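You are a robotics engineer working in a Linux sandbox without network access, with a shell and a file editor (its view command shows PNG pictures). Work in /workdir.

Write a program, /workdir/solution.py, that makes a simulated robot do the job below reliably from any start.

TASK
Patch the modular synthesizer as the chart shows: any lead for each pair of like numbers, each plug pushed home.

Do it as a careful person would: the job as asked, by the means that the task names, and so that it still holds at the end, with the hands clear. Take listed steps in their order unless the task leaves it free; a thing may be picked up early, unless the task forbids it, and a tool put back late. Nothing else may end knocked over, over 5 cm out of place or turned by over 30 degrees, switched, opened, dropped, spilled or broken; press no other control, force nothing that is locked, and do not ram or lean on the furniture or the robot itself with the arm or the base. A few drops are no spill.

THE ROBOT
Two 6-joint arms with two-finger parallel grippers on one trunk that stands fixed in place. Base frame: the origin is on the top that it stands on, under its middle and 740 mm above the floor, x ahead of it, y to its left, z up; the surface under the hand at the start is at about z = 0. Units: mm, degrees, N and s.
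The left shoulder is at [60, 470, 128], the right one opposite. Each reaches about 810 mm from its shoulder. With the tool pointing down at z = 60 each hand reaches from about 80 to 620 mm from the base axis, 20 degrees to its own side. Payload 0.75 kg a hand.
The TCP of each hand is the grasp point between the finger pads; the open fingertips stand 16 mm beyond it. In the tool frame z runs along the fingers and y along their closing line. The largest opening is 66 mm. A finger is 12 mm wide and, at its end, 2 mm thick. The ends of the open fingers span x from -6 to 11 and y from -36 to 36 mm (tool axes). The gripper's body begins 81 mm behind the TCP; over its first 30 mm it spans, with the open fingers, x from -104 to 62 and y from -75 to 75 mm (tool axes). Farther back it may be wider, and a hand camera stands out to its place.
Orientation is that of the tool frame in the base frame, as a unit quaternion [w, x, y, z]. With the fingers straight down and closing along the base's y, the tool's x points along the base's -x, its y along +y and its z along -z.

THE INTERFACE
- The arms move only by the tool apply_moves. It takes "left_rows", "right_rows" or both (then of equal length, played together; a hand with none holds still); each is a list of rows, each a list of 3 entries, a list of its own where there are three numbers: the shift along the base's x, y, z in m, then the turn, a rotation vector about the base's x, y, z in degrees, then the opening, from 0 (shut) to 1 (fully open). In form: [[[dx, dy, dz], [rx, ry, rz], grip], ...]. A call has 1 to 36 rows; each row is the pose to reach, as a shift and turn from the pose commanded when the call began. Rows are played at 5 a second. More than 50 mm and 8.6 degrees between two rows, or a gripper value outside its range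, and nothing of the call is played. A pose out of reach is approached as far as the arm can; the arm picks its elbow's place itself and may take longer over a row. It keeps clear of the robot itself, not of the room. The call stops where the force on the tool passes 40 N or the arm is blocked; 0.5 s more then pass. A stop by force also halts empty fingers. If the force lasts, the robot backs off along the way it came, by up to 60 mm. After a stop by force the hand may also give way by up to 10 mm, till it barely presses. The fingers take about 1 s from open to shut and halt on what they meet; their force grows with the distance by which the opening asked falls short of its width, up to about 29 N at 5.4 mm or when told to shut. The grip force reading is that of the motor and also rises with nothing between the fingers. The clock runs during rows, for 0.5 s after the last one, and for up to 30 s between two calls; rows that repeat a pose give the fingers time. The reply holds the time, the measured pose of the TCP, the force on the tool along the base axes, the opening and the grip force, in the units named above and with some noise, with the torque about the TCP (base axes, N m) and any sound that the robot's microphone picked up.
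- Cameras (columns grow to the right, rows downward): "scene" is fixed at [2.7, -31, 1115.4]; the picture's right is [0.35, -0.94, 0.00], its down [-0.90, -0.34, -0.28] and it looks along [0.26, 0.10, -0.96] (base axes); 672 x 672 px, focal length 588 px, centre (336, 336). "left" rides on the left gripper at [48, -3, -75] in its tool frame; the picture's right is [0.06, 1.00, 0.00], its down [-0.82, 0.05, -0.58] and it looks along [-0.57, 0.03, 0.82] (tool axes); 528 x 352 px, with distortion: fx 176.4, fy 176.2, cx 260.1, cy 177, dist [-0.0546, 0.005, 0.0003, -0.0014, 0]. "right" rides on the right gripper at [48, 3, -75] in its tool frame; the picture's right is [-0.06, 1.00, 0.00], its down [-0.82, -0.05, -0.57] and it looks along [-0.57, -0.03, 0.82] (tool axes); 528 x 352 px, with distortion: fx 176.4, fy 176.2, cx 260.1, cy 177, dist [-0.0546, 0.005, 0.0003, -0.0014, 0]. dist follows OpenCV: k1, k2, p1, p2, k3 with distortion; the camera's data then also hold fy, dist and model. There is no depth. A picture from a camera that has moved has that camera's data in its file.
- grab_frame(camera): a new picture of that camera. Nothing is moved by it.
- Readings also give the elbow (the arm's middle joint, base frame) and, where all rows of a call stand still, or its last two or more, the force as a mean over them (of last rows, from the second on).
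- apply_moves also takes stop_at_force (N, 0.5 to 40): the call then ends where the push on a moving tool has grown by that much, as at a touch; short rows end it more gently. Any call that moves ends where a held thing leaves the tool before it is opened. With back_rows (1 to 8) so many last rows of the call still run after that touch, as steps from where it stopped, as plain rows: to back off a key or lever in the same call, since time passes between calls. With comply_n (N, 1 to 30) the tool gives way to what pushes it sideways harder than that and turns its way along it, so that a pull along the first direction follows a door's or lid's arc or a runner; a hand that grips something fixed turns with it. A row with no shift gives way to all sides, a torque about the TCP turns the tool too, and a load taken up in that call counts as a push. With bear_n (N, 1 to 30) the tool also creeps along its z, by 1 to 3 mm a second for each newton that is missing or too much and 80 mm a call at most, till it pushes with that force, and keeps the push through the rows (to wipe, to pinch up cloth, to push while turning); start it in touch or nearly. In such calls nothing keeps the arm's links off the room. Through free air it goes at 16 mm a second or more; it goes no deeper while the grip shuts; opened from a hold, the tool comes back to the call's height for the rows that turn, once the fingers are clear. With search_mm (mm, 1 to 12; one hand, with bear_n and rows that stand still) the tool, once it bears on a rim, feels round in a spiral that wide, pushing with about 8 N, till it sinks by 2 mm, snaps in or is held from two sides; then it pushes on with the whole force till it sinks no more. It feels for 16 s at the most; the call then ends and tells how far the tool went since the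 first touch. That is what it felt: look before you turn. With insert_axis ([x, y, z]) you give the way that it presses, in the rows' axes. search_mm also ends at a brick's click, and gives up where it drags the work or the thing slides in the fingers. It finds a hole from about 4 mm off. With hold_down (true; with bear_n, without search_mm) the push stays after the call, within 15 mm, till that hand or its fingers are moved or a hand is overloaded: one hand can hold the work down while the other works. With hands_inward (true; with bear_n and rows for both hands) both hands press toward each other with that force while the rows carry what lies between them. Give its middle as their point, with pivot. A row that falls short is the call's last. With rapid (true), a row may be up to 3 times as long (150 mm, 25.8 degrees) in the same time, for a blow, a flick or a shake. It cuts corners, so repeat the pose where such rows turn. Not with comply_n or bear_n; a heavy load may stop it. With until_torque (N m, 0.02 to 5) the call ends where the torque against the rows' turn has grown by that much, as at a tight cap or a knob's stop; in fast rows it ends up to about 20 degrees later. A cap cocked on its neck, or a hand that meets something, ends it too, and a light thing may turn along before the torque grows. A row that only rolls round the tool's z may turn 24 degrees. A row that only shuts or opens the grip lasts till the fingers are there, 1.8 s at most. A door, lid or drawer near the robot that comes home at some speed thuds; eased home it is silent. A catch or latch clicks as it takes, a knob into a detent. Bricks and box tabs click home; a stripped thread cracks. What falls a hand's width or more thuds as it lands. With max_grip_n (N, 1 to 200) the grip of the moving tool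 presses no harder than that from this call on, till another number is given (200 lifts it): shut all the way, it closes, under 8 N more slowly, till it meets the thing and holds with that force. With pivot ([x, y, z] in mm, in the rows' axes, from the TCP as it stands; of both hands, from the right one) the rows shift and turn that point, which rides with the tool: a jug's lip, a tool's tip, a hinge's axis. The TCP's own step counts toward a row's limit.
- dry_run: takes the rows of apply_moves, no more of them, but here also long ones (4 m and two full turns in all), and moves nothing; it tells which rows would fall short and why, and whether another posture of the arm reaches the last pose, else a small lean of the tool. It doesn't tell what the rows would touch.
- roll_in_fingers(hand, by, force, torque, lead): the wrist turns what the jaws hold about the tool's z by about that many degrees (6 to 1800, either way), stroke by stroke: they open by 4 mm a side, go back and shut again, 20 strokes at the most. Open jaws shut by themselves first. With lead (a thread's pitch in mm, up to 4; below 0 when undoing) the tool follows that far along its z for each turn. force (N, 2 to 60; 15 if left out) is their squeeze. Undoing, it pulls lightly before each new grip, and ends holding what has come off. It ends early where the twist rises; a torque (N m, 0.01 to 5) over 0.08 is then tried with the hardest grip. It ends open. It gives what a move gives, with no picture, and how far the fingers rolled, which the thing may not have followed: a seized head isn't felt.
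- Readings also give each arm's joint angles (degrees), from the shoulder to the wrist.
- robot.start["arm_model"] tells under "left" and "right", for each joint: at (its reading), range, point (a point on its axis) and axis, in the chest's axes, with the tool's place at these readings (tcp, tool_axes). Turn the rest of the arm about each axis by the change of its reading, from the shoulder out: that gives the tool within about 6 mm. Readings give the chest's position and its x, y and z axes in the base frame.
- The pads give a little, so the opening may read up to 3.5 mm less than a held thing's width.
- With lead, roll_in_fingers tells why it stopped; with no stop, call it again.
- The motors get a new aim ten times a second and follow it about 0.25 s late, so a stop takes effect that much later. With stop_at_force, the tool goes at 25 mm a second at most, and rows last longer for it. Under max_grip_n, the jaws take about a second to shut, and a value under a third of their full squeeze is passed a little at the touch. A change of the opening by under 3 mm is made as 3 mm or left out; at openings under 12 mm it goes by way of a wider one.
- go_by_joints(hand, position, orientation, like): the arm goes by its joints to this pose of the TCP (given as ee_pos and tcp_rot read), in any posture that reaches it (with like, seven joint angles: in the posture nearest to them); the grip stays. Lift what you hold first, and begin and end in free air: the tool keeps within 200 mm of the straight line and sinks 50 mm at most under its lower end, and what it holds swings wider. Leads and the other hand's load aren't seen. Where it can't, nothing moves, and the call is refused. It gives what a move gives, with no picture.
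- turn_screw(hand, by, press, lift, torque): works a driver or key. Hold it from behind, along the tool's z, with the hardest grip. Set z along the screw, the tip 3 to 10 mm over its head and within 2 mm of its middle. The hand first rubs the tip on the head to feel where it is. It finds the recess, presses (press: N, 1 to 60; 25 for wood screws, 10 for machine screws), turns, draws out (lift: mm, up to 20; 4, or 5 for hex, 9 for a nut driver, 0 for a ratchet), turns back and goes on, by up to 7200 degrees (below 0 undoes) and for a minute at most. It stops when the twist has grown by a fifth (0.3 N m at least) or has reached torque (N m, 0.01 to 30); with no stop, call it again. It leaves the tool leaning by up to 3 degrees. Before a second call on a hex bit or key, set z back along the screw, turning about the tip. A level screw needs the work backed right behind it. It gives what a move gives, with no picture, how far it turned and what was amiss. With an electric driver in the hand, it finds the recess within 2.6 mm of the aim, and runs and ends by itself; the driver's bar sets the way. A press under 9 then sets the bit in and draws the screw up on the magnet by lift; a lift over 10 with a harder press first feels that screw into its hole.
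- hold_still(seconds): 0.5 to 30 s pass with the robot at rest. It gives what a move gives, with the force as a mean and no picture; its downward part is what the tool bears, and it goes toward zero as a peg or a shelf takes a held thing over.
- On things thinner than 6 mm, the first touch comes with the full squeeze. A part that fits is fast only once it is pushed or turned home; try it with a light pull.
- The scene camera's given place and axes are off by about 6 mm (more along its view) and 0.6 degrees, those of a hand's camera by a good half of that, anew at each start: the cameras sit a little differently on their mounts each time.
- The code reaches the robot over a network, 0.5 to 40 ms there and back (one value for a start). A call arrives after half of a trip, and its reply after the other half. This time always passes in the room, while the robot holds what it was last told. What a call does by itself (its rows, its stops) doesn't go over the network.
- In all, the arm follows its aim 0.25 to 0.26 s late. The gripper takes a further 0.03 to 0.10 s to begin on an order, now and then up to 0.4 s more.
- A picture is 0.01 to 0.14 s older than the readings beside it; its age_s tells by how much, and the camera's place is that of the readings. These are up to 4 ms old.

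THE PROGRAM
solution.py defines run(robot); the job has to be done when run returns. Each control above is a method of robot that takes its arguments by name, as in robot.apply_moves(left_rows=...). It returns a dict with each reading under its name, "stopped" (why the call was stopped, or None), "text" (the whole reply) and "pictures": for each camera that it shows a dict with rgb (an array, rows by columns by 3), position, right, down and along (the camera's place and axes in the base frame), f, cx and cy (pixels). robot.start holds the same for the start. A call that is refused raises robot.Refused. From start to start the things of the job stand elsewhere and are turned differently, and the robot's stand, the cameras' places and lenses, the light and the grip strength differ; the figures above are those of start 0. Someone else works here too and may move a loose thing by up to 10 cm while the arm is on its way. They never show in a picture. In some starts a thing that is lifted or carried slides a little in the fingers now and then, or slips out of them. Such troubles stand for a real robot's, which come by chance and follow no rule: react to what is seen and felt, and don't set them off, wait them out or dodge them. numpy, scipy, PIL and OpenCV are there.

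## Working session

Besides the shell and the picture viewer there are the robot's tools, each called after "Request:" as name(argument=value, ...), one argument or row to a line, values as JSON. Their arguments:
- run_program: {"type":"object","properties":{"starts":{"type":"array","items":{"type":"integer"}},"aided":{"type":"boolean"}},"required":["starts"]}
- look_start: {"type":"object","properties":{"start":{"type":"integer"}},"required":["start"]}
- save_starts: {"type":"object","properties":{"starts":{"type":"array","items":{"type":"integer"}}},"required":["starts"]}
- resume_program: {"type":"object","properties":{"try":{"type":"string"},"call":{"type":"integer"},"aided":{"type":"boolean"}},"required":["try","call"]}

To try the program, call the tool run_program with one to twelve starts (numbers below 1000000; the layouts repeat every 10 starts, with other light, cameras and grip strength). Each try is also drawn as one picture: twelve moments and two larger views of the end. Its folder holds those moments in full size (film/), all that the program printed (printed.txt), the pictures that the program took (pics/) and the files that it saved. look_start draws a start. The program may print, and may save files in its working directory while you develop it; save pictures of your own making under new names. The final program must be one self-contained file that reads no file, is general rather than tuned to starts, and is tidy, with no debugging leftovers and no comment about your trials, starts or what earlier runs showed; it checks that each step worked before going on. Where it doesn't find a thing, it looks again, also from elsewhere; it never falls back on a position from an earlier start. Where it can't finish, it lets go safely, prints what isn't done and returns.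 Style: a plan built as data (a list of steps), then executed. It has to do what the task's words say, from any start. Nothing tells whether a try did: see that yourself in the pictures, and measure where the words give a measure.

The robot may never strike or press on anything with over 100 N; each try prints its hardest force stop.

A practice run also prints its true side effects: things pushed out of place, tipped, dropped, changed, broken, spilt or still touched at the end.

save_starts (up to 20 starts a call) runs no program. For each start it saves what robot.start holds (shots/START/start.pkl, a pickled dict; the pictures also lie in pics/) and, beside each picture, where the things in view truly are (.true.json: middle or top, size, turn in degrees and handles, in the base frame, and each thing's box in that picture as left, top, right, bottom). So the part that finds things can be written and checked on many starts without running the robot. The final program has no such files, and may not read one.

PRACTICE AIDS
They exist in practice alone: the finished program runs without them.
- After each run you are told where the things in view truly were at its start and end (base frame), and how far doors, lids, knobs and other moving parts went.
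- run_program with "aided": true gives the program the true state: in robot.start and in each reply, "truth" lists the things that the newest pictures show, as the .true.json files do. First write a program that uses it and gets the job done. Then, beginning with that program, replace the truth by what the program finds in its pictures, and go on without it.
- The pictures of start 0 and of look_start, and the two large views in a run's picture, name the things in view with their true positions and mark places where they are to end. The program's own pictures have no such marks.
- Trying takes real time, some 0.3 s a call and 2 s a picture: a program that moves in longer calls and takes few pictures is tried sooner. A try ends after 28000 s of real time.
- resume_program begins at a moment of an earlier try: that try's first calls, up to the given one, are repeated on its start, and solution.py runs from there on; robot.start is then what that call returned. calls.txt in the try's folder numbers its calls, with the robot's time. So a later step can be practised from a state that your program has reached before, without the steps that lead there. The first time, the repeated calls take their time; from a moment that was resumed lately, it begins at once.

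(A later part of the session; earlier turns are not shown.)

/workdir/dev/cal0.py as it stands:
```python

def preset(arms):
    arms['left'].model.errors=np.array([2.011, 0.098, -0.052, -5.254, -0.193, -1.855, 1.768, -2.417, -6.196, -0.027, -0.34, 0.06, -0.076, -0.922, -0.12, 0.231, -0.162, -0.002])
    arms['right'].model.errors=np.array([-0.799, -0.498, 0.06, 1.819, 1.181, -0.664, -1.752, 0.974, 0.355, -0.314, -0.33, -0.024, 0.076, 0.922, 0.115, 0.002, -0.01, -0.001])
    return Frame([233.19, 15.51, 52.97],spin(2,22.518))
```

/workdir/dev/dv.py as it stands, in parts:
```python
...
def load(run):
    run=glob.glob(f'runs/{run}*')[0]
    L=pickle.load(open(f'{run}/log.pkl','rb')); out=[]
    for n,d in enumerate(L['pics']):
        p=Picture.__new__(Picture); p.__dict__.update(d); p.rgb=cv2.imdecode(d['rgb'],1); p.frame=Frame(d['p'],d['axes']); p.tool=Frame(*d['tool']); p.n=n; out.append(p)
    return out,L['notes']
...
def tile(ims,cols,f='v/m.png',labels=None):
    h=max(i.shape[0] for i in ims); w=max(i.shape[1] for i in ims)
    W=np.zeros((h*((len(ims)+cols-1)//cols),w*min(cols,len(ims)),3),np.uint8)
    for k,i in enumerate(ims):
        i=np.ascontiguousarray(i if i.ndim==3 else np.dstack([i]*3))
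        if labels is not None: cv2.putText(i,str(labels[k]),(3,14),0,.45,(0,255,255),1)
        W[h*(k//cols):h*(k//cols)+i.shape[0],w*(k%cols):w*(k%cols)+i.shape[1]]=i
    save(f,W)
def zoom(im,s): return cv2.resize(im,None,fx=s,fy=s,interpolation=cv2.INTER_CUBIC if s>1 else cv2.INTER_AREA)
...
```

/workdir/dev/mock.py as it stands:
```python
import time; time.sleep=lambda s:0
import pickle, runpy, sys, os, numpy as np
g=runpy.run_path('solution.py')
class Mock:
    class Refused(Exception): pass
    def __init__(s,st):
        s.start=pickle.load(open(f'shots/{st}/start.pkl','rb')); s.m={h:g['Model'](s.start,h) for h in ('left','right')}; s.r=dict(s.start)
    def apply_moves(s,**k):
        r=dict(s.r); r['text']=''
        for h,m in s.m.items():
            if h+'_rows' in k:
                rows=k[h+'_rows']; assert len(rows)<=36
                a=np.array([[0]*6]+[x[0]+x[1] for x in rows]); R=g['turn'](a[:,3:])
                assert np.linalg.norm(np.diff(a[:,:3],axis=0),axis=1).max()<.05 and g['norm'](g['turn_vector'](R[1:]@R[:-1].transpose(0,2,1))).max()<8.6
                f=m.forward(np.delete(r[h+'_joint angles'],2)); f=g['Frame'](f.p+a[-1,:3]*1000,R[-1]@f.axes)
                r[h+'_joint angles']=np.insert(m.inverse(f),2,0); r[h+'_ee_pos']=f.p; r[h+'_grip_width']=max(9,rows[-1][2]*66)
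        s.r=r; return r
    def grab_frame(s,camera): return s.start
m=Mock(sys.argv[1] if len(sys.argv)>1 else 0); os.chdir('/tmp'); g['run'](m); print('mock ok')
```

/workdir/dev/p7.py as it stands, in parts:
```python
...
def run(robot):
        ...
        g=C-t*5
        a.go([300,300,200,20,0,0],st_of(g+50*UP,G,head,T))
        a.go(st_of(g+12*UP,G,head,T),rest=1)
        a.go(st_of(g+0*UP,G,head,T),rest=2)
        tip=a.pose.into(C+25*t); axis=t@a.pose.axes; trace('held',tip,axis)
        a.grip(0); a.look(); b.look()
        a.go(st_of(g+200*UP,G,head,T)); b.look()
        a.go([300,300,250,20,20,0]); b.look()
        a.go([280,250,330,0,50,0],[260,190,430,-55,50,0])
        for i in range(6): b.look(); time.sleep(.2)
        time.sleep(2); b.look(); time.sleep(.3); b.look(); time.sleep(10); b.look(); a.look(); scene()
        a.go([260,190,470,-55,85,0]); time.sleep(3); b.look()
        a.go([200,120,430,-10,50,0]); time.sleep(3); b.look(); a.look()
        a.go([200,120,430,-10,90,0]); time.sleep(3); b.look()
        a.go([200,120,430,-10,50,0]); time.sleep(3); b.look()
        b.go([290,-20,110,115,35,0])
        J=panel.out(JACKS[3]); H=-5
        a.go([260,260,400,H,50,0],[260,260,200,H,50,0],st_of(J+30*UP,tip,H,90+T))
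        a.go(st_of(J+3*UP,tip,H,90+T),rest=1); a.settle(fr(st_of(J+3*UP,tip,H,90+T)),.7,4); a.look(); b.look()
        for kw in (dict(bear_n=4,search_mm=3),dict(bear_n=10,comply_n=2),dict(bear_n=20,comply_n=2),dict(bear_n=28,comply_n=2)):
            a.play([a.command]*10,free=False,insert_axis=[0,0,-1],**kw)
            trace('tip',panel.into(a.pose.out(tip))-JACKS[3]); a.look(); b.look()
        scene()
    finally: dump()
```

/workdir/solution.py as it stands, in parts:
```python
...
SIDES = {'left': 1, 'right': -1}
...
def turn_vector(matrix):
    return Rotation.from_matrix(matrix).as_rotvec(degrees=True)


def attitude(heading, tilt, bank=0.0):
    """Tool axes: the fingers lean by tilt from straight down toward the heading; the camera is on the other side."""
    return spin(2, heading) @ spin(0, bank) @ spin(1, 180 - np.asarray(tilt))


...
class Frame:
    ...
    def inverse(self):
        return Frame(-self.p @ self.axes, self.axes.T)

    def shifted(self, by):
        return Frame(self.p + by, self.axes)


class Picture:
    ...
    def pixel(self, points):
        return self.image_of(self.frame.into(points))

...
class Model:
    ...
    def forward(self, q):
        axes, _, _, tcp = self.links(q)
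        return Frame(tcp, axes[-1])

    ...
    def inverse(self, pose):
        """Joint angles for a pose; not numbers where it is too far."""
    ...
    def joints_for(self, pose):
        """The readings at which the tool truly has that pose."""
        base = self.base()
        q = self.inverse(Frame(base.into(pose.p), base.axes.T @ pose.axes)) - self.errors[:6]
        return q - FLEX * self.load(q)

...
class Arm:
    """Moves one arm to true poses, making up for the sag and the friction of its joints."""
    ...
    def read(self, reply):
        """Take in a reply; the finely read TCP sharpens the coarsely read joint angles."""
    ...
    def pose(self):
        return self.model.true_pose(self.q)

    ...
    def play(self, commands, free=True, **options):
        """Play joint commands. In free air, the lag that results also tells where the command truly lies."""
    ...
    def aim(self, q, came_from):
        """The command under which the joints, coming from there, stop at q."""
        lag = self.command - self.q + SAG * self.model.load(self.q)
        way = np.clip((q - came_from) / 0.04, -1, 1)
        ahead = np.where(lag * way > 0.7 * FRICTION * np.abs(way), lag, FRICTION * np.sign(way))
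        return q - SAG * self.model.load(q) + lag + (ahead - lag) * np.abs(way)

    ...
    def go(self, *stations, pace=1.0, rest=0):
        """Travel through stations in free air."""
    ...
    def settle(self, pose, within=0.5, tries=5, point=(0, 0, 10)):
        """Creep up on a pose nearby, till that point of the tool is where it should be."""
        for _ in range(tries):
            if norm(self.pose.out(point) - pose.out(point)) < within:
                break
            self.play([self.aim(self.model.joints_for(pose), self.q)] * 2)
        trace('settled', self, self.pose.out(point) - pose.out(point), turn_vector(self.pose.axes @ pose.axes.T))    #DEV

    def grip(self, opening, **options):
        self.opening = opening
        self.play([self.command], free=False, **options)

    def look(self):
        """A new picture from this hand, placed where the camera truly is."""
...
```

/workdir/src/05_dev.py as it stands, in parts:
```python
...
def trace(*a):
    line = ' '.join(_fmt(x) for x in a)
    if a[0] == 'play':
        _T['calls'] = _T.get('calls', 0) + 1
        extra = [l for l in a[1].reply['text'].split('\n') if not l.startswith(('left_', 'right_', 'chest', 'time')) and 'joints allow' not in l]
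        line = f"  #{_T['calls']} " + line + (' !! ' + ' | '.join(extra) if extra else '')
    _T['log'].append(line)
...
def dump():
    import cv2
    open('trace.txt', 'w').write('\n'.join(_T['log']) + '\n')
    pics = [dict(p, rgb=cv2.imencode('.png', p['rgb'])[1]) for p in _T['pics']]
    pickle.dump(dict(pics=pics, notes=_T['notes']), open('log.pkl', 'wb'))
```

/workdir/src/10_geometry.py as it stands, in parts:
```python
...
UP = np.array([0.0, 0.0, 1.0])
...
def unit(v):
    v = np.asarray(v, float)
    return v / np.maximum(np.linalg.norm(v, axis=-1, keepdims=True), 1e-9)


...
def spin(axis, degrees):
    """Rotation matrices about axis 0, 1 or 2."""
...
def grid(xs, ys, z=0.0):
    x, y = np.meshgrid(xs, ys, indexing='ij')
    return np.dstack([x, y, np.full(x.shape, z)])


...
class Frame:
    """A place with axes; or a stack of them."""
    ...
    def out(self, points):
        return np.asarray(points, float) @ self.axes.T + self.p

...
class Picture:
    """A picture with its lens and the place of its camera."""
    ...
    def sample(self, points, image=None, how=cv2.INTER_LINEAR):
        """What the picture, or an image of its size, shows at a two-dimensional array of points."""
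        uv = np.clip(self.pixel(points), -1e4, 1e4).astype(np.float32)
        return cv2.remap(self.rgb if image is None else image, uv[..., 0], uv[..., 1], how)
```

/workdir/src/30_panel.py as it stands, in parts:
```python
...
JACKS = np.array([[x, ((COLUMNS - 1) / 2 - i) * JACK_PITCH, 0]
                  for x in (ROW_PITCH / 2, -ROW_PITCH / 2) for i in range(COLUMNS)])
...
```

Request:
run_program(
  starts=[0],
)

```text
start 0: the program crashed; ended at 35 s after 24 calls; force stops 0; side effects: wj yellow lead is still touched; picture: runs/010_start0/film.png
truly, at the start (base frame, mm): red patch lead middle [206.0, 391.0, 4.0]; red plug middle [173.0, 282.0, 5.0], turned 168.0 degrees; red plug middle [206.0, 285.0, 5.0], turned 167.0 degrees; orange patch lead middle [245.0, 397.0, 2.0]; orange plug middle [247.0, 290.0, 5.0], turned 39.0 degrees; orange plug middle [277.0, 289.0, 5.0], turned -178.0 degrees; yellow patch lead middle [315.0, 416.0, 2.0]; yellow plug middle [311.0, 306.0, 5.0], turned 21.0 degrees; yellow plug middle [343.0, 310.0, 5.0], turned 36.0 degrees; green patch lead middle [374.0, 411.0, 2.0]; green plug middle [371.0, 301.0, 5.0], turned 160.0 degrees; green plug middle [404.0, 305.0, 5.0], turned 172.0 degrees; blue patch lead middle [512.0, 447.0, 2.0]; blue plug middle [474.0, 344.0, 5.0], turned 74.0 degrees; blue plug middle [507.0, 337.0, 5.0], turned 14.0 degrees; purple patch lead middle [209.0, -331.0, 2.0]
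truly, at the end (base frame, mm): red patch lead middle [206.0, 391.0, 4.0]; red plug middle [173.0, 282.0, 5.0], turned 168.0 degrees; red plug middle [206.0, 285.0, 5.0], turned 167.0 degrees; orange patch lead middle [245.0, 397.0, 2.0]; orange plug middle [247.0, 290.0, 5.0], turned 39.0 degrees; orange plug middle [277.0, 289.0, 5.0], turned -178.0 degrees; yellow patch lead middle [289.0, 155.0, 334.0]; yellow plug middle [266.0, 177.0, 428.0], turned 125.0 degrees; yellow plug middle [283.0, 145.0, 144.0], turned -78.0 degrees; green patch lead middle [374.0, 411.0, 2.0]; green plug middle [371.0, 301.0, 5.0], turned 160.0 degrees; green plug middle [404.0, 305.0, 5.0], turned 172.0 degrees; blue patch lead middle [512.0, 447.0, 2.0]; blue plug middle [474.0, 344.0, 5.0], turned 74.0 degrees; blue plug middle [507.0, 337.0, 5.0], turned 14.0 degrees; purple patch lead middle [209.0, -331.0, 2.0]
Traceback (most recent call last):
  File "solution.py", line 551, in run
    a.go([260,190,470,-55,85,0]); time.sleep(3); b.look()
    ~~~~^^^^^^^^^^^^^^^^^^^^^^^^
  File "solution.py", line 358, in go
    raise Setback(f'the {self.side} arm was held up')
<run_path>.Setback: the left arm was held up
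```

```bash
cd /workdir && cat runs/010_start0/trace.txt | cut -c1-330; python3 dev/dv.py 010 f 3 0.8 2 3 4 5 7 9 10 12 13
```

```text
  #1 play right t=3.8 at [229.9, -59.9, 237.9, 79.9, 49.6, -0.5] F [-2.3, -2.3, 0.1] w 65.9 16 [-0.53, 0.45, -0.49, 1.39, 0.13, -1.17] {}
  #2 play left t=7.7 at [308.2, 320.3, 62.5, 97.2, -39.9, 0.3] F [0.1, -0.2, 2.2] w 26.0 17 [-0.15, 0.21, 0.44, 0.27, -0.25, -0.07] {}
  #3 play left t=8.8 at [307.8, 319.9, 24.5, 97.3, -40.0, 0.6] F [1.2, -0.3, 1.3] w 26.0 3 [0.22, 0.13, 0.47, 0.28, -0.36, -0.36] {}
  #4 play left t=9.9 at [308.5, 320.1, 14.4, 97.3, -40.3, 0.1] F [-3.33, 4.17, 12.2] w 26.8 3 [0.48, 0.48, 0.37, -0.13, -0.49, 0.28] {}
held [23.88, -0.71, 32.64] [0.76, -0.0, 0.65]
  #5 play left t=11.1 at [309.5, 320.3, 14.3, 98.0, -40.4, 0.2] F [-2.69, 2.74, 11.43] w 8.7 1 [0.25, 0.46, 0.34, -0.51, 0.1, -0.02] {}
  #6 pic 0 left run
  #7 pic 1 right run
  #8 play left t=13.0 at [310.1, 319.5, 214.5, 97.8, -39.6, -0.6] F [0.4, -0.5, -2.7] w 8.7 6 [-0.21, -0.33, -0.42, -0.01, 0.84, -0.31] {}
  #9 pic 2 right run
  #10 play left t=16.5 at [298.2, 299.3, 249.3, 20.1, 20.0, -0.1] F [2.3, -2.5, 1.2] w 8.7 15 [-0.22, -0.43, 0.16, -0.03, -0.07, -0.87] {}
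  #11 pic 3 right run
  #12 play left t=19.9 at [261.5, 189.9, 424.8, -55.2, 49.8, 0.7] F [-2.3, 1.4, -2.8] w 8.7 14 [-0.22, 0.76, -1.59, 0.46, 0.94, 0.2] {}
  #13 pic 4 right run
  #14 pic 5 right run
  #15 pic 6 right run
  #16 pic 7 right run
  #17 pic 8 right run
  #18 pic 9 right run
  #19 pic 10 right run
  #20 pic 11 right run
  #21 pic 12 right run
  #22 pic 13 left run
  #23 play left t=35.1 at [260.2, 190.5, 441.0, -55.1, 63.2, 0.8] F [-1.4, 0.1, -3.1] w 8.7 6 [-0.22, -6.93, 12.81, 4.4, -27.77, -3.29] {} !! the left upper arm leant on something, up to 36 N | hardest press of base, trunk or arm so far: 36 N | stops so far: 1 | stopped in row 5 (left hand): the arm was blocked (upper arm on som
```

View /workdir/v/m.png

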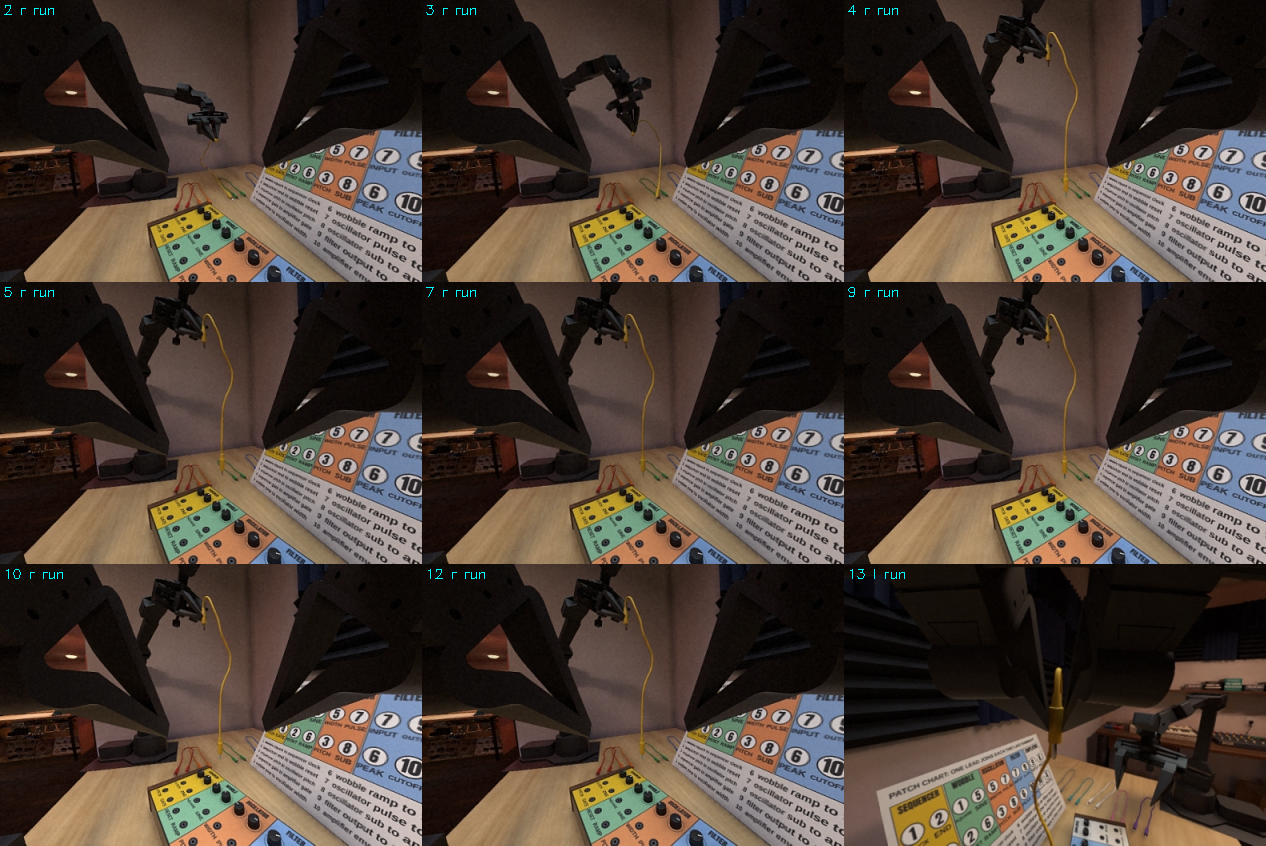

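```bash
cd /workdir && tail -1 runs/010_start0/trace.txt; ls runs/010_start0/film runs/010_start0/pics | head -50; cat > /tmp/r.py <<'E'
import sys; sys.path.insert(0,'dev')
from dv import *
ims=[]
for s in range(10):
    st=pickle.load(open(f'shots/{s}/start.pkl','rb')); p=Picture(st['pictures']['scene'])
    im=p.sample(grid(np.arange(900,-400,-4.),np.arange(850,-850,-4.),0))
    im=np.ascontiguousarray((255*(im/255.)**.7).astype(np.uint8))
    for y in (470,-470,0): cv2.circle(im,(int((850-y)/4),int((900-60*(y!=0))/4)),3,(255,0,0),-1)
    ims.append(im)
tile(ims,3,labels=range(10))
E
python3 /tmp/r.py
```

```text
  #23 play left t=35.1 at [260.2, 190.5, 441.0, -55.1, 63.2, 0.8] F [-1.4, 0.1, -3.1] w 8.7 6 [-0.22, -6.93, 12.81, 4.4, -27.77, -3.29] {} !! the left upper arm leant on something, up to 36 N | hardest press of base, trunk or arm so far: 36 N | stops so far: 1 | stopped in row 5 (left hand): the arm was blocked (upper arm on something outside); the commanded pose is now the measured one
runs/010_start0/film:
00_0s.png
01_8s.png
02_8s.png
03_13s.png
04_13s.png
05_20s.png
06_20s.png
07_34s.png
08_34s.png
09_34s.png
10_34s.png
11_35s.png

runs/010_start0/pics:
000_left.json
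000_left.png
000_right.json
000_right.png
000_scene.json
000_scene.png
007_left.json
007_left.png
008_right.json
008_right.png
011_right.json
011_right.png
013_right.json
013_right.png
016_right.json
016_right.png
017_right.json
017_right.png
018_right.json
018_right.png
019_right.json
019_right.png
020_right.json
020_right.png
021_right.json
021_right.png
022_right.json
022_right.png
023_right.json
023_right.png
024_right.json
024_right.png
026_left.json
026_left.png
027_scene.json
```

View /workdir/v/m.png

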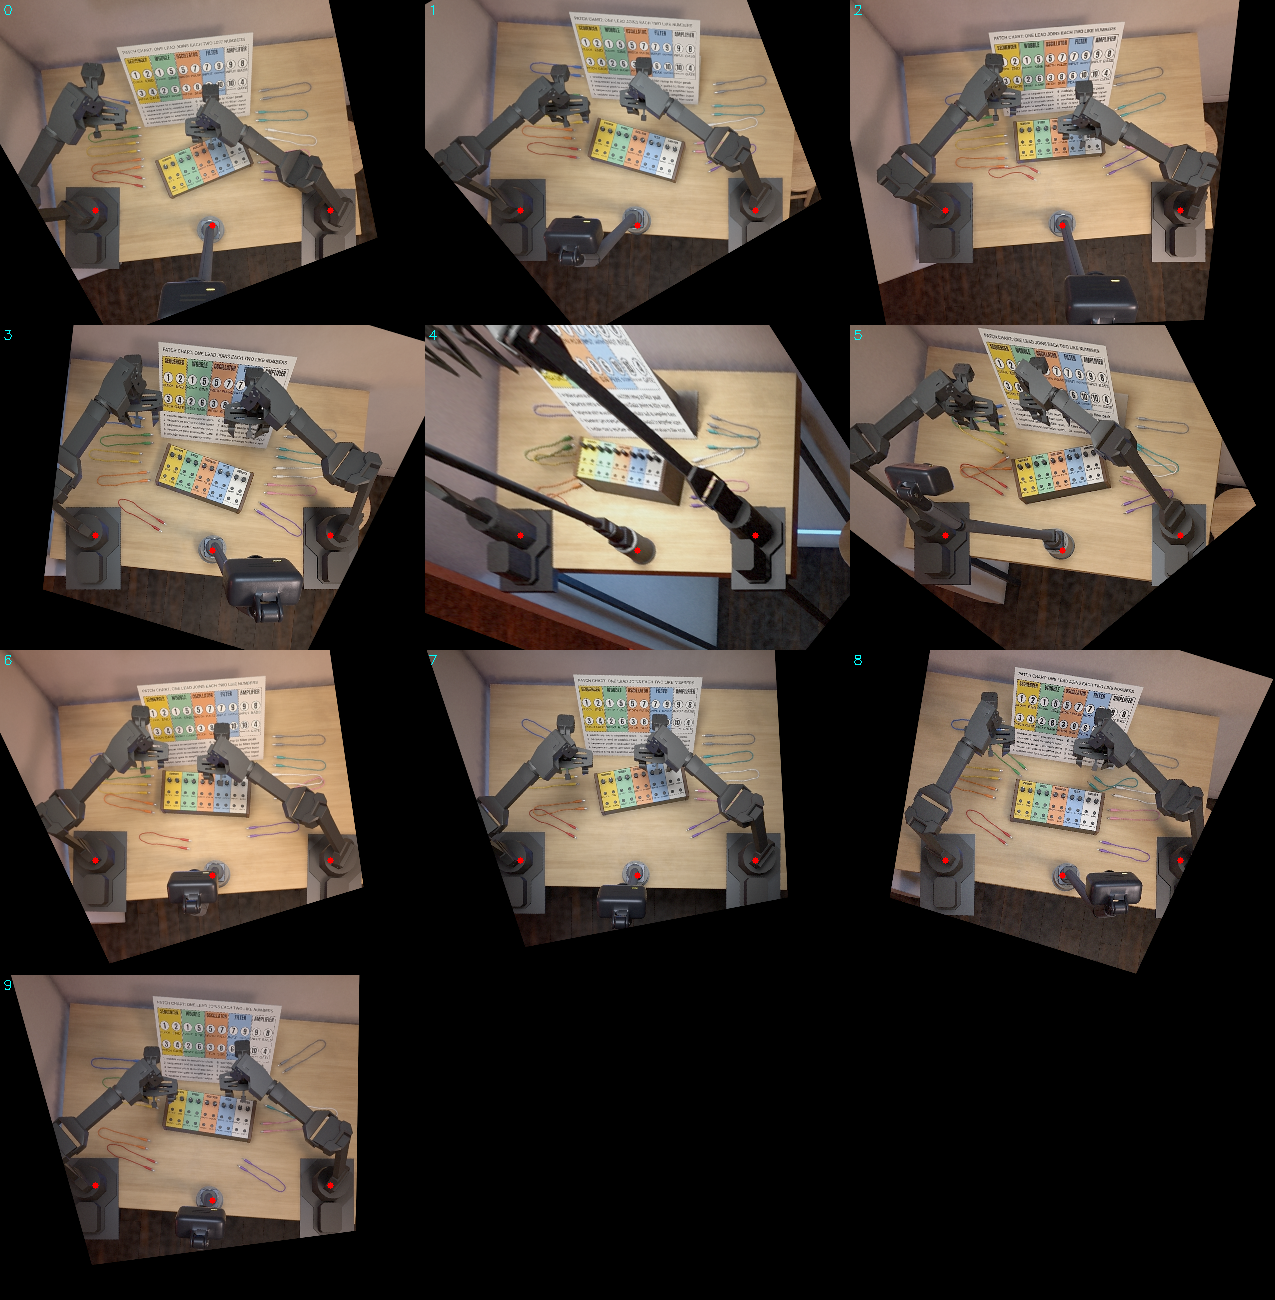

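```bash
cd /workdir && cat > /tmp/r.py <<'E'
import sys; sys.path.insert(0,'dev')
from dv import *
P,N=load('010')
ims=[]
for p in P[4:13]:
    u,v=p.pixel([283,145,144.]); print(u,v)
    ims.append(zoom(p.rgb[int(v)-25:int(v)+25,int(u)-12:int(u)+12][::-1,::-1],6))
tile(ims,9)
E
python3 /tmp/r.py
python3 - <<'E'
s=open('/workdir/dev/p7.py').read()
i=s.index("        a.go([280,250,330"); j=s.index("        b.go([290,-20")
s=s[:i]+s[j:]
s=s.replace("a.go([260,260,400,H,50,0],[260,260,200,H,50,0],","a.go([280,260,200,H,50,0],")
open('/workdir/dev/p7.py','w').write(s)
E
cat src/05_dev.py src/[123]*.py dev/cal0.py dev/p7.py > solution.py; python3 dev/mock.py 2>&1 | tail -5
```

```text
251.6991919728085 131.27424486023088
251.6991919728085 131.27424486023088
251.6991919728085 131.27424486023088
251.6991919728085 131.27424486023088
251.6991919728085 131.27424486023088
251.6991919728085 131.27424486023088
251.6991919728085 131.27424486023088
251.6991919728085 131.27424486023088
251.6991919728085 131.27424486023088
mock ok
```

View /workdir/v/m.png

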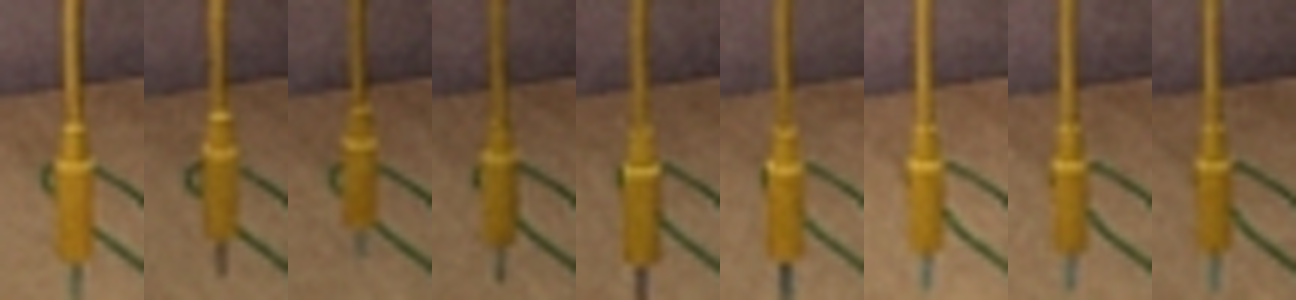

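Request:
run_program(
  starts=[0],
)

```text
start 0: the program ran to its end; ended at 43 s after 33 calls; force stops 0; side effects: wj yellow lead is still touched; picture: runs/011_start0/film.png
truly, at the start (base frame, mm): red patch lead middle [206.0, 391.0, 4.0]; red plug middle [173.0, 282.0, 5.0], turned 168.0 degrees; red plug middle [206.0, 285.0, 5.0], turned 167.0 degrees; orange patch lead middle [245.0, 397.0, 2.0]; orange plug middle [247.0, 290.0, 5.0], turned 39.0 degrees; orange plug middle [277.0, 289.0, 5.0], turned -178.0 degrees; yellow patch lead middle [315.0, 416.0, 2.0]; yellow plug middle [311.0, 306.0, 5.0], turned 21.0 degrees; yellow plug middle [343.0, 310.0, 5.0], turned 36.0 degrees; green patch lead middle [374.0, 411.0, 2.0]; green plug middle [371.0, 301.0, 5.0], turned 160.0 degrees; green plug middle [404.0, 305.0, 5.0], turned 172.0 degrees; blue patch lead middle [512.0, 447.0, 2.0]; blue plug middle [474.0, 344.0, 5.0], turned 74.0 degrees; blue plug middle [507.0, 337.0, 5.0], turned 14.0 degrees; purple patch lead middle [209.0, -331.0, 2.0]
truly, at the end (base frame, mm): red patch lead middle [206.0, 391.0, 4.0]; red plug middle [173.0, 282.0, 5.0], turned 168.0 degrees; red plug middle [206.0, 285.0, 5.0], turned 167.0 degrees; orange patch lead middle [245.0, 397.0, 2.0]; orange plug middle [247.0, 290.0, 5.0], turned 39.0 degrees; orange plug middle [277.0, 289.0, 5.0], turned -178.0 degrees; yellow patch lead middle [318.0, 55.0, 73.0]; yellow plug middle [236.0, 66.0, 65.0], turned 166.0 degrees; yellow plug middle [320.0, 166.0, 7.0], turned 179.0 degrees; green patch lead middle [374.0, 411.0, 2.0]; green plug middle [371.0, 301.0, 5.0], turned 158.0 degrees; green plug middle [404.0, 305.0, 5.0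], turned 172.0 degrees; blue patch lead middle [512.0, 447.0, 2.0]; blue plug middle [474.0, 344.0, 5.0], turned 74.0 degrees; blue plug middle [507.0, 337.0, 5.0], turned 14.0 degrees; purple patch lead middle [209.0, -331.0, 2.0]
```

```bash
cd /workdir && tail -24 runs/011_start0/trace.txt | cut -c1-600; python3 dev/dv.py 011 c 5 1.7 4 6 8 10 12 5 7 9 11 13
```

```text
  #14 play left t=22.0 at [221.5, 66.7, 95.3, -5.0, 50.2, 0.4] F [-0.3, -1.1, 2.2] w 8.7 2 [-0.58, 0.08, 0.98, -0.21, -0.77, 0.39] {}
  #15 play left t=22.9 at [223.2, 68.8, 91.7, -5.1, 49.8, 0.5] F [0.0, -4.7, -1.5] w 9.1 2 [-0.26, -1.07, 0.41, -0.17, 0.0, 0.34] {}
  #16 play left t=23.9 at [224.3, 68.4, 96.5, -5.0, 49.9, -0.2] F [-0.1, -0.3, -2.3] w 9.1 2 [-0.09, -0.51, -0.51, -0.13, 0.33, 0.34] {}
  #17 play left t=24.8 at [224.3, 68.2, 96.5, -5.0, 50.0, -0.3] F [0.7, 4.0, -0.4] w 9.1 2 [0.31, 0.75, -0.61, -0.05, 0.36, 0.14] {}
  #18 play left t=25.7 at [224.9, 68.3, 95.2, -5.0, 50.3, 0.3] F [-1.1, 4.0, -0.2] w 9.1 2 [0.31, 0.45, -0.46, 0.38, -0.0, -0.21] {}
settled left t=25.7 at [224.9, 68.3, 95.2, -5.0, 50.3, 0.3] F [-1.1, 4.0, -0.2] w 9.1 [1.27, 0.06, -0.7] [0.29, -0.29, -0.02]
  #19 pic 4 left run
  #20 pic 5 right run
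  #21 play left t=35.5 at [225.3, 67.4, 84.3, -5.2, 50.8, 0.3] F [0.75, 0.8, 5.03] w 9.1 10 [0.1, -0.97, -1.11, 1.62, 0.87, -2.41] {'insert_axis': [0, 0, -1], 'bear_n': 4, 'search_mm': 3} !! the left tool went since the first touch: [0.0, 0.9, -5.5] | stopped in row 10 (left hand): it sank and bears again, or is held from two sides; the commanded pose is now the measured one
tip [1.71, -1.55, -8.45]
  #22 pic 6 left run
  #23 pic 7 right run
  #24 play left t=38.1 at [226.3, 67.4, 82.7, -5.0, 51.5, -0.0] F [-2.07, 3.78, 8.9] w 9.1 10 [-0.07, -0.37, -0.26, 0.99, -0.05, -1.4] {'insert_axis': [0, 0, -1], 'bear_n': 10, 'comply_n': 2}
tip [3.07, -2.35, -9.91]
  #25 pic 8 left run
  #26 pic 9 right run
  #27 play left t=40.7 at [226.0, 67.6, 81.5, -5.6, 52.7, -0.5] F [-3.24, 4.68, 18.81] w 9.1 10 [-0.42, -0.45, -1.17, 2.77, 0.24, -3.2] {'insert_axis': [0, 0, -1], 'bear_n': 20, 'comply_n': 2}
tip [3.34, -2.84, -10.88]
  #28 pic 10 left run
  #29 pic 11 right run
  #30 play left t=43.3 at [226.3, 68.0, 77.3, -5.6, 53.4, -1.6] F [-3.12, 6.36, 26.08] w 9.1 10 [-0.58, -0.78, -2.22, 4.5, 0.97, -6.1] {'insert_axis': [0, 0, -1], 'bear_n': 28, 'comply_n': 2}
tip [3.78, -3.45, -14.94]
  #31 pic 12 left run
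  #32 pic 13 right run
```

View /workdir/v/m.png

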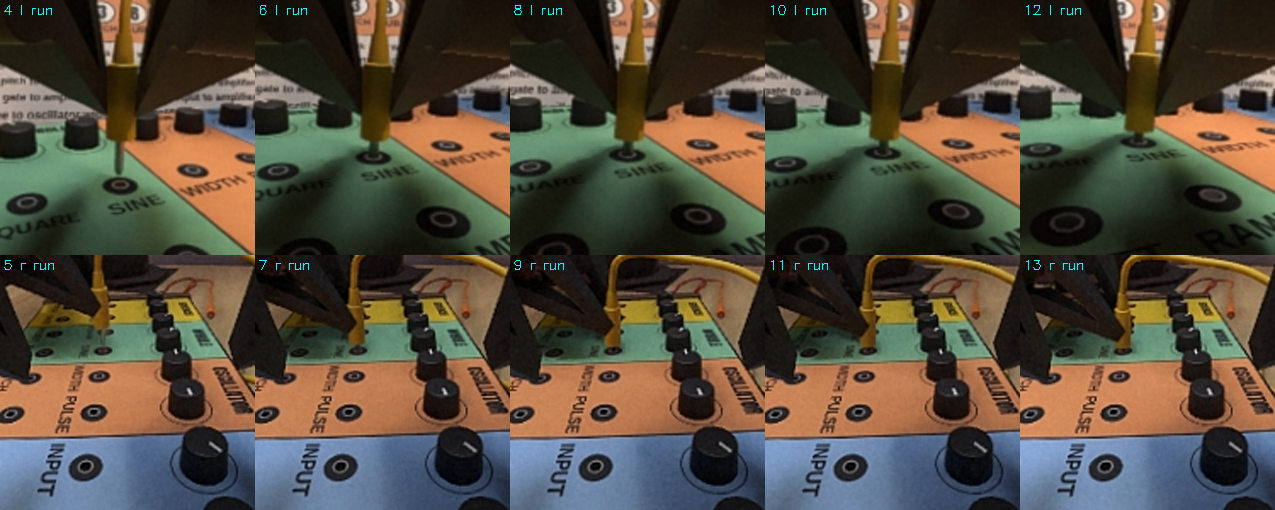

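```bash
cd /workdir && cat > /tmp/r.py <<'E'
import sys; sys.path.insert(0,'dev')
from dv import *
P,N=load('011')
panel=Frame([233.19, 15.51, 52.97],spin(2,22.518)); J=panel.out(JACKS[3]); print(J)
def upright(p,J,w=22,lo=-8,hi=62,st=.14):
    d=unit((J-p.frame.p)*[1,1,0]); s=np.cross(d,UP)
    zs=np.arange(hi,lo,-st); xs=np.arange(-w,w,st)
    im=p.sample(J+zs[:,None,None]*UP+xs[None,:,None]*s,how=cv2.INTER_CUBIC)
    im=np.ascontiguousarray((255*(im/255.)**.55).astype(np.uint8))
    for z in range(0,hi,5): cv2.line(im,(0,int((hi-z)/st)),(12 if z%10 else 25,int((hi-z)/st)),(255,0,0))
    return im
tile([upright(P[i],J) for i in (4,6,10,12,5,7,11,13)],4)
E
python3 /tmp/r.py; cat runs/011_start0/calls.txt | tail -14
```

```text
[233.28  67.51  52.97]
20 25.7 s grab_frame
21 35.5 s apply_moves
22 35.5 s grab_frame
23 35.6 s grab_frame
24 38.1 s apply_moves
25 38.1 s grab_frame
26 38.2 s grab_frame
27 40.7 s apply_moves
28 40.7 s grab_frame
29 40.7 s grab_frame
30 43.3 s apply_moves
31 43.3 s grab_frame
32 43.3 s grab_frame
33 43.4 s grab_frame
```

View /workdir/v/m.png

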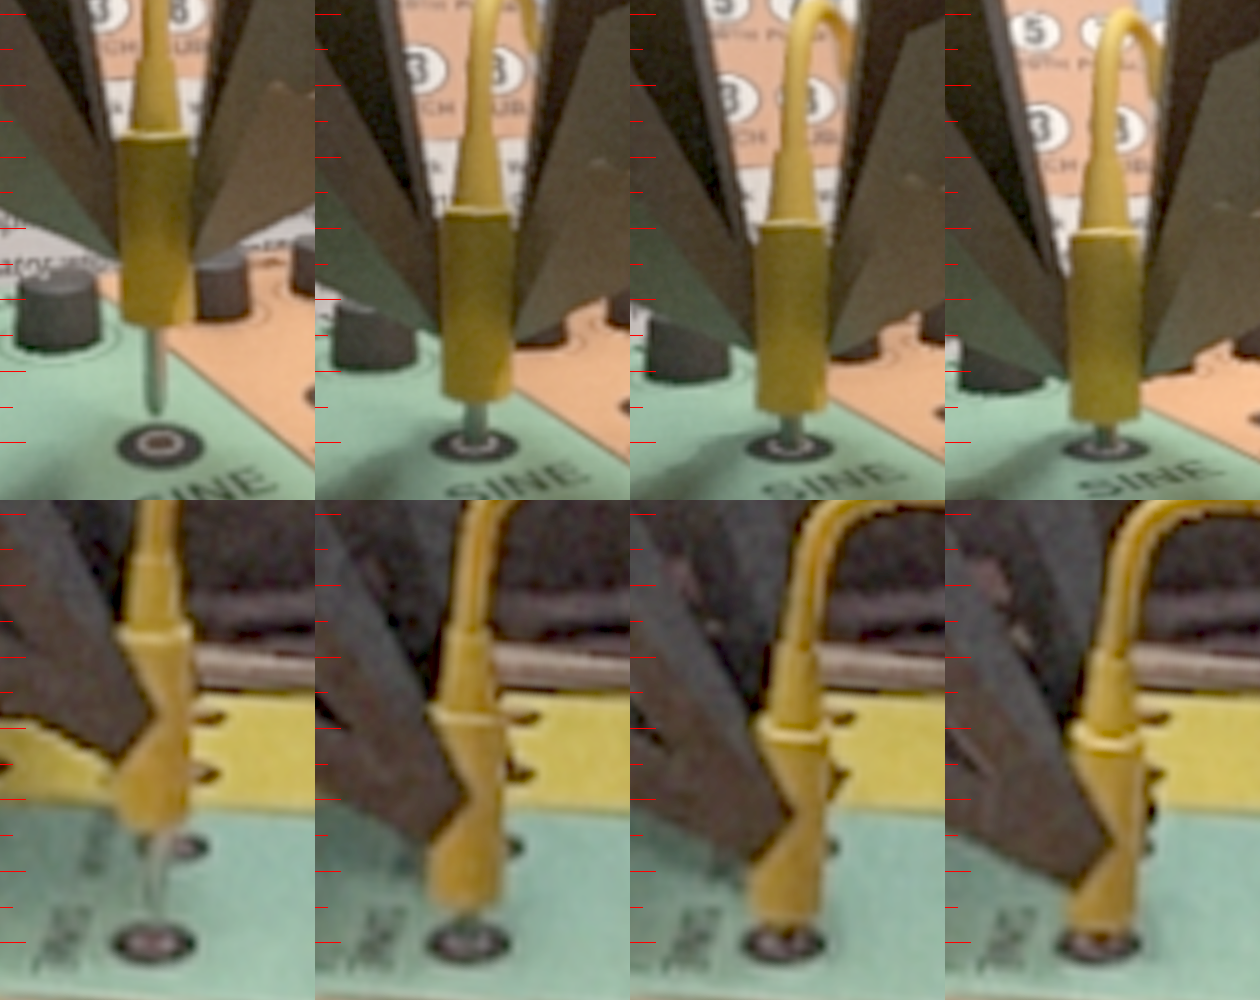

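```bash
cd /workdir && cat > dev/mkres.py <<'E'
# prints a dev snippet that lets Arm() be built in a resumed run
import pickle,sys,numpy as np
st=pickle.load(open(f'shots/{sys.argv[1]}/start.pkl','rb'))
def plain(x):
    if isinstance(x,dict): return {k:plain(v) for k,v in x.items()}
    return np.asarray(x).tolist()
d={'arm_model':plain(st['arm_model']),'pictures':{s:plain(dict(st['pictures'][s],rgb=[[[0,0,0]]])) for s in ('left','right')}}
print('_START =',d)
print('''
def resumed(robot):
    robot.start = {**robot.start, **_START}
    return robot
def st_of(point, local, head, tilt):
    return np.r_[point-attitude(head,tilt)@local,head,tilt,0]
def fr(st): return Frame(st[:3],attitude(*st[3:]))
''')
E
python3 dev/mkres.py 0 > dev/res0.py
cat > dev/p8.py <<'E'

def run(robot):
    try:
        arms={s:Arm(resumed(robot),s) for s in SIDES}; panel=preset(arms); a,b=arms['left'],arms['right']
        J=panel.out(JACKS[3]); H=-5; G=np.array([2,0,7.])
        a.grip(22); a.look(); b.look()
        st=st_of(J+22*UP,G,H,50)
        a.go(st,rest=1); a.settle(fr(st),.6,4); a.look(); b.look()
        a.grip(0); a.look(); b.look()
        goal=a.pose; m=a.model
        for k in range(16):
            want=Frame(np.r_[goal.p[:2],a.pose.p[2]],goal.axes)
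            fix=m.joints_for(want)-a.q
            c=m.inverse(m.forward(a.command+.8*fix).shifted(-2*UP))
            a.play([c]*3,free=False)
            trace('off',a.pose.p-goal.p,turn_vector(a.pose.axes@goal.axes.T),a.q,a.reply['left_ft_torque']); a.look(); b.look()
            if a.force[2]>32: break
        a.play([a.aim(a.q,a.q)]*2,free=False)
        a.grip(22); a.look(); b.look()
    finally: dump()
E
cat src/05_dev.py src/[123]*.py dev/cal0.py dev/res0.py dev/p8.py > solution.py; python3 dev/mock.py 2>&1 | tail -5
```

```text
[ WARN:0@0.293] global loadsave.cpp:1617 imencodeWithMetadata Unsupported depth image for selected encoder is fallbacked to CV_8U.
mock ok
```

Request:
resume_program(
  try="011_start0",
  call=21,
)

```text
start 0: the program ran to its end; ended at 61 s after 63 calls; force stops 0; side effects: wj synth is still touched; picture: runs/012_start0/film.png
truly, at the start (base frame, mm): red patch lead middle [206.0, 391.0, 4.0]; red plug middle [173.0, 282.0, 5.0], turned 168.0 degrees; red plug middle [206.0, 285.0, 5.0], turned 167.0 degrees; orange patch lead middle [245.0, 397.0, 2.0]; orange plug middle [247.0, 290.0, 5.0], turned 39.0 degrees; orange plug middle [277.0, 289.0, 5.0], turned -178.0 degrees; yellow patch lead middle [315.0, 416.0, 2.0]; yellow plug middle [311.0, 306.0, 5.0], turned 21.0 degrees; yellow plug middle [343.0, 310.0, 5.0], turned 36.0 degrees; green patch lead middle [374.0, 411.0, 2.0]; green plug middle [371.0, 301.0, 5.0], turned 160.0 degrees; green plug middle [404.0, 305.0, 5.0], turned 172.0 degrees; blue patch lead middle [512.0, 447.0, 2.0]; blue plug middle [474.0, 344.0, 5.0], turned 74.0 degrees; blue plug middle [507.0, 337.0, 5.0], turned 14.0 degrees; purple patch lead middle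 [209.0, -331.0, 2.0]
truly, at the end (base frame, mm): red patch lead middle [206.0, 391.0, 4.0]; red plug middle [173.0, 282.0, 5.0], turned 168.0 degrees; red plug middle [206.0, 285.0, 5.0], turned 167.0 degrees; orange patch lead middle [245.0, 397.0, 2.0]; orange plug middle [247.0, 290.0, 5.0], turned 39.0 degrees; orange plug middle [277.0, 289.0, 5.0], turned -178.0 degrees; yellow patch lead middle [318.0, 55.0, 74.0]; yellow plug middle [236.0, 65.0, 66.0], turned 168.0 degrees; yellow plug middle [319.0, 166.0, 7.0], turned 179.0 degrees; green patch lead middle [374.0, 411.0, 2.0]; green plug middle [371.0, 301.0, 5.0], turned 158.0 degrees; green plug middle [404.0, 305.0, 5.0], turned 172.0 degrees; blue patch lead middle [512.0, 447.0, 2.0]; blue plug middle [474.0, 344.0, 5.0], turned 74.0 degrees; blue plug middle [507.0, 337.0, 5.0], turned 14.0 degrees; purple patch lead middle [209.0, -331.0, 2.0]
```

```bash
cd /workdir && grep -v ' pic ' runs/012_start0/trace.txt | cut -c1-400; cat >> dev/dv.py <<'E'
def upright(p,J,w=22,lo=-8,hi=62,st=.14):
    d=unit((J-p.frame.p)*[1,1,0]); s=np.cross(d,UP)
    zs=np.arange(hi,lo,-st); xs=np.arange(-w,w,st)
    im=p.sample(J+zs[:,None,None]*UP+xs[None,:,None]*s,how=cv2.INTER_CUBIC)
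    im=np.ascontiguousarray((255*(im/255.)**.55).astype(np.uint8))
    for z in range(0,hi,5): cv2.line(im,(0,int((hi-z)/st)),(8 if z%10 else 16,int((hi-z)/st)),(255,0,0))
    return im
E
cat > /tmp/r.py <<'E'
import sys; sys.path.insert(0,'dev')
from dv import *
P,N=load('012')
panel=Frame([233.19, 15.51, 52.97],spin(2,22.518)); J=panel.out(JACKS[3]); n=len(P)
ids=[0,4,10,16,n-4,n-2]
tile([upright(P[i],J,w=20,hi=50,st=.2) for i in ids+[i+1 for i in ids]],6)
E
python3 /tmp/r.py
```

```text
  #1 play left t=36.4 at [225.1, 67.5, 84.2, -5.2, 50.8, 0.4] F [0.32, 0.65, -0.54] w 22.0 1 [-0.01, -0.02, 0.02, 0.0, -0.08, 0.0] {}
  #4 play left t=37.4 at [228.3, 69.4, 78.6, -5.0, 50.1, 0.5] F [-1.4, 1.1, 1.4] w 22.0 2 [-0.37, 0.33, 0.19, 0.16, -0.29, -0.42] {}
  #5 play left t=38.4 at [229.1, 68.5, 78.9, -4.9, 49.9, 0.3] F [-0.3, 0.0, -2.7] w 22.0 2 [-0.23, -0.86, -0.43, -0.01, -0.19, -0.27] {}
  #6 play left t=39.3 at [229.7, 68.1, 80.9, -4.9, 49.9, -0.1] F [0.9, -0.8, -3.9] w 22.0 2 [-0.12, -0.65, -0.34, -0.23, -0.02, 0.11] {}
settled left t=39.3 at [229.7, 68.1, 80.9, -4.9, 49.9, -0.1] F [0.9, -0.8, -3.9] w 22.0 [0.43, 0.26, -0.12] [-0.08, 0.15, 0.1]
  #9 play left t=40.3 at [229.7, 67.6, 80.9, -5.0, 49.8, -0.2] F [-0.67, -0.4, -0.95] w 9.1 1 [-0.07, -0.62, -0.34, -0.13, 0.18, 0.11] {}
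  #12 play left t=41.5 at [229.7, 67.6, 80.9, -5.0, 49.8, -0.3] F [-0.69, -0.14, 0.15] w 9.1 3 [-0.09, -0.4, -0.24, -0.2, -0.02, 0.32] {}
off [-0.02, -0.02, 0.01] [-0.03, -0.06, -0.0] [85.26, 17.85, 109.81, -54.08, 61.41, 119.2] [0.05, 0.05, -0.06]
  #15 play left t=42.6 at [229.7, 67.6, 80.9, -4.9, 49.8, -0.4] F [-1.7, 1.45, 0.42] w 9.1 3 [-0.11, -0.19, -0.15, -0.28, -0.23, 0.36] {}
off [-0.02, -0.02, 0.01] [-0.19, -0.05, 0.12] [85.26, 17.85, 109.81, -54.08, 61.41, 119.4] [0.15, 0.05, -0.08]
  #18 play left t=43.8 at [229.7, 67.6, 80.9, -4.7, 49.8, -0.6] F [-2.76, 1.42, 2.02] w 9.1 3 [-0.12, 0.03, -0.05, -0.37, -0.43, 0.24] {}
off [-0.02, -0.02, 0.01] [-0.34, -0.03, 0.25] [85.26, 17.85, 109.81, -54.08, 61.41, 119.6] [0.2, 0.04, 0.03]
  #21 play left t=45.0 at [229.7, 67.6, 80.9, -4.7, 49.8, -0.6] F [-1.89, 2.67, 1.9] w 9.1 3 [-0.15, 0.24, 0.04, -0.43, -0.64, 0.15] {}
off [-0.04, -0.03, 0.01] [-0.32, -0.06, 0.24] [85.27, 17.86, 109.81, -54.11, 61.43, 119.6] [0.15, 0.05, 0.13]
  #24 play left t=46.2 at [229.6, 67.4, 80.6, -5.1, 50.0, -0.5] F [-4.99, 3.32, 7.18] w 9.1 3 [-0.21, 0.47, -0.05, -0.2, -0.64, 0.07] {}
off [-0.13, -0.27, -0.3] [-0.26, -0.18, -0.13] [85.31, 17.84, 109.99, -54.41, 61.22, 119.6] [0.28, 0.11, 0.15]
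  #27 play left t=47.4 at [229.6, 67.3, 80.4, -5.3, 50.0, -0.2] F [-3.88, 5.53, 7.01] w 9.1 3 [-0.27, 0.69, -0.08, -0.05, -0.69, 0.32] {}
off [-0.14, -0.37, -0.5] [-0.02, -0.19, -0.33] [85.31, 17.88, 109.97, -54.41, 61.2, 119.3] [0.23, -0.02, 0.08]
  #30 play left t=48.6 at [229.6, 67.2, 80.4, -5.3, 50.0, -0.3] F [-4.26, 5.66, 7.82] w 9.1 3 [-0.32, 0.93, -0.09, 0.1, -0.74, 0.55] {}
off [-0.15, -0.47, -0.5] [-0.03, -0.19, -0.34] [85.31, 17.88, 109.96, -54.41, 61.19, 119.3] [0.31, 0.01, 0.07]
  #33 play left t=49.8 at [229.6, 67.2, 79.7, -5.3, 50.0, -0.3] F [-4.35, 7.76, 9.4] w 9.1 3 [-0.4, 1.07, -0.14, 0.33, -0.8, 0.57] {}
off [-0.16, -0.4, -1.22] [-0.04, -0.24, -0.28] [85.33, 17.99, 109.99, -54.5, 61.19, 119.5] [0.12, 0.07, -0.1]
  #36 play left t=51.0 at [229.6, 67.4, 79.4, -5.1, 49.9, -0.4] F [-3.89, 8.01, 10.45] w 9.1 3 [-0.43, 1.32, -0.17, 0.4, -0.83, 0.62] {}
off [-0.14, -0.28, -1.44] [-0.16, -0.12, -0.17] [85.29, 17.97, 110.01, -54.4, 61.12, 119.6] [0.27, -0.01, 0.0]
  #39 play left t=52.2 at [229.6, 67.4, 79.2, -5.0, 49.9, -0.6] F [-4.75, 8.58, 12.75] w 9.1 3 [-0.47, 1.56, -0.19, 0.47, -0.89, 0.42] {}
off [-0.14, -0.28, -1.64] [-0.37, -0.09, 0.02] [85.29, 18.0, 110.01, -54.4, 61.11, 119.9] [0.32, 0.01, -0.02]
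  #42 play left t=53.4 at [229.7, 67.4, 79.1, -4.9, 49.9, -0.7] F [-5.24, 8.22, 13.89] w 9.1 3 [-0.49, 1.81, -0.2, 0.54, -0.95, 0.21] {}
off [-0.04, -0.28, -1.74] [-0.44, -0.08, 0.09] [85.27, 18.01, 110.0, -54.41, 61.1, 120.0] [0.34, -0.04, 0.08]
  #45 play left t=54.5 at [229.8, 67.2, 78.9, -4.9, 50.0, -0.5] F [-6.84, 12.08, 17.38] w 9.1 3 [-0.55, 1.94, -0.13, 0.68, -1.15, 0.03] {}
off [0.05, -0.43, -1.94] [-0.32, -0.22, 0.1] [85.31, 18.14, 109.92, -54.49, 61.24, 120.0] [0.17, 0.08, -0.01]
  #48 play left t=55.7 at [229.8, 67.2, 78.8, -4.9, 50.0, -0.5] F [-7.59, 10.21, 19.39] w 9.1 3 [-0.61, 2.11, -0.07, 0.8, -1.34, -0.12] {}
off [0.05, -0.43, -2.04] [-0.31, -0.21, 0.09] [85.31, 18.15, 109.92, -54.49, 61.23, 120.0] [0.37, -0.03, 0.09]
  #51 play left t=56.9 at [229.8, 67.1, 78.6, -5.1, 50.0, -0.3] F [-6.64, 12.61, 20.41] w 9.1 3 [-0.66, 2.26, 0.0, 0.91, -1.52, 0.03] {}
off [0.05, -0.52, -2.24] [-0.07, -0.23, -0.12] [85.31, 18.19, 109.91, -54.49, 61.21, 119.7] [0.2, 0.06, 0.02]
  #54 play left t=58.1 at [229.8, 67.1, 78.6, -5.1, 50.0, -0.3] F [-8.68, 14.44, 22.9] w 9.1 3 [-0.71, 2.44, 0.08, 1.01, -1.71, 0.16] {}
off [0.05, -0.52, -2.24] [-0.07, -0.23, -0.12] [85.31, 18.19, 109.91, -54.49, 61.21, 119.7] [0.26, -0.02, 0.0]
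  #57 play left t=59.3 at [229.8, 66.9, 78.5, -5.2, 50.0, -0.2] F [-8.02, 14.25, 24.31] w 9.1 3 [-0.76, 2.59, 0.18, 1.11, -1.88, 0.38] {}
off [0.03, -0.71, -2.34] [-0.0, -0.23, -0.2] [85.31, 18.21, 109.89, -54.5, 61.19, 119.6] [0.37, -0.17, 0.17]
  #60 play left t=60.3 at [229.8, 66.9, 78.5, -5.2, 50.0, -0.2] F [-7.81, 14.1, 24.23] w 9.1 2 [-0.76, 2.59, 0.18, 1.11, -1.88, 0.38] {}
  #61 play left t=61.2 at [232.5, 63.4, 69.6, -5.4, 49.3, -0.2] F [-2.79, 5.58, 15.85] w 22.4 1 [-0.16, 1.29, 0.61, 1.22, -0.55, 0.18] {}
```

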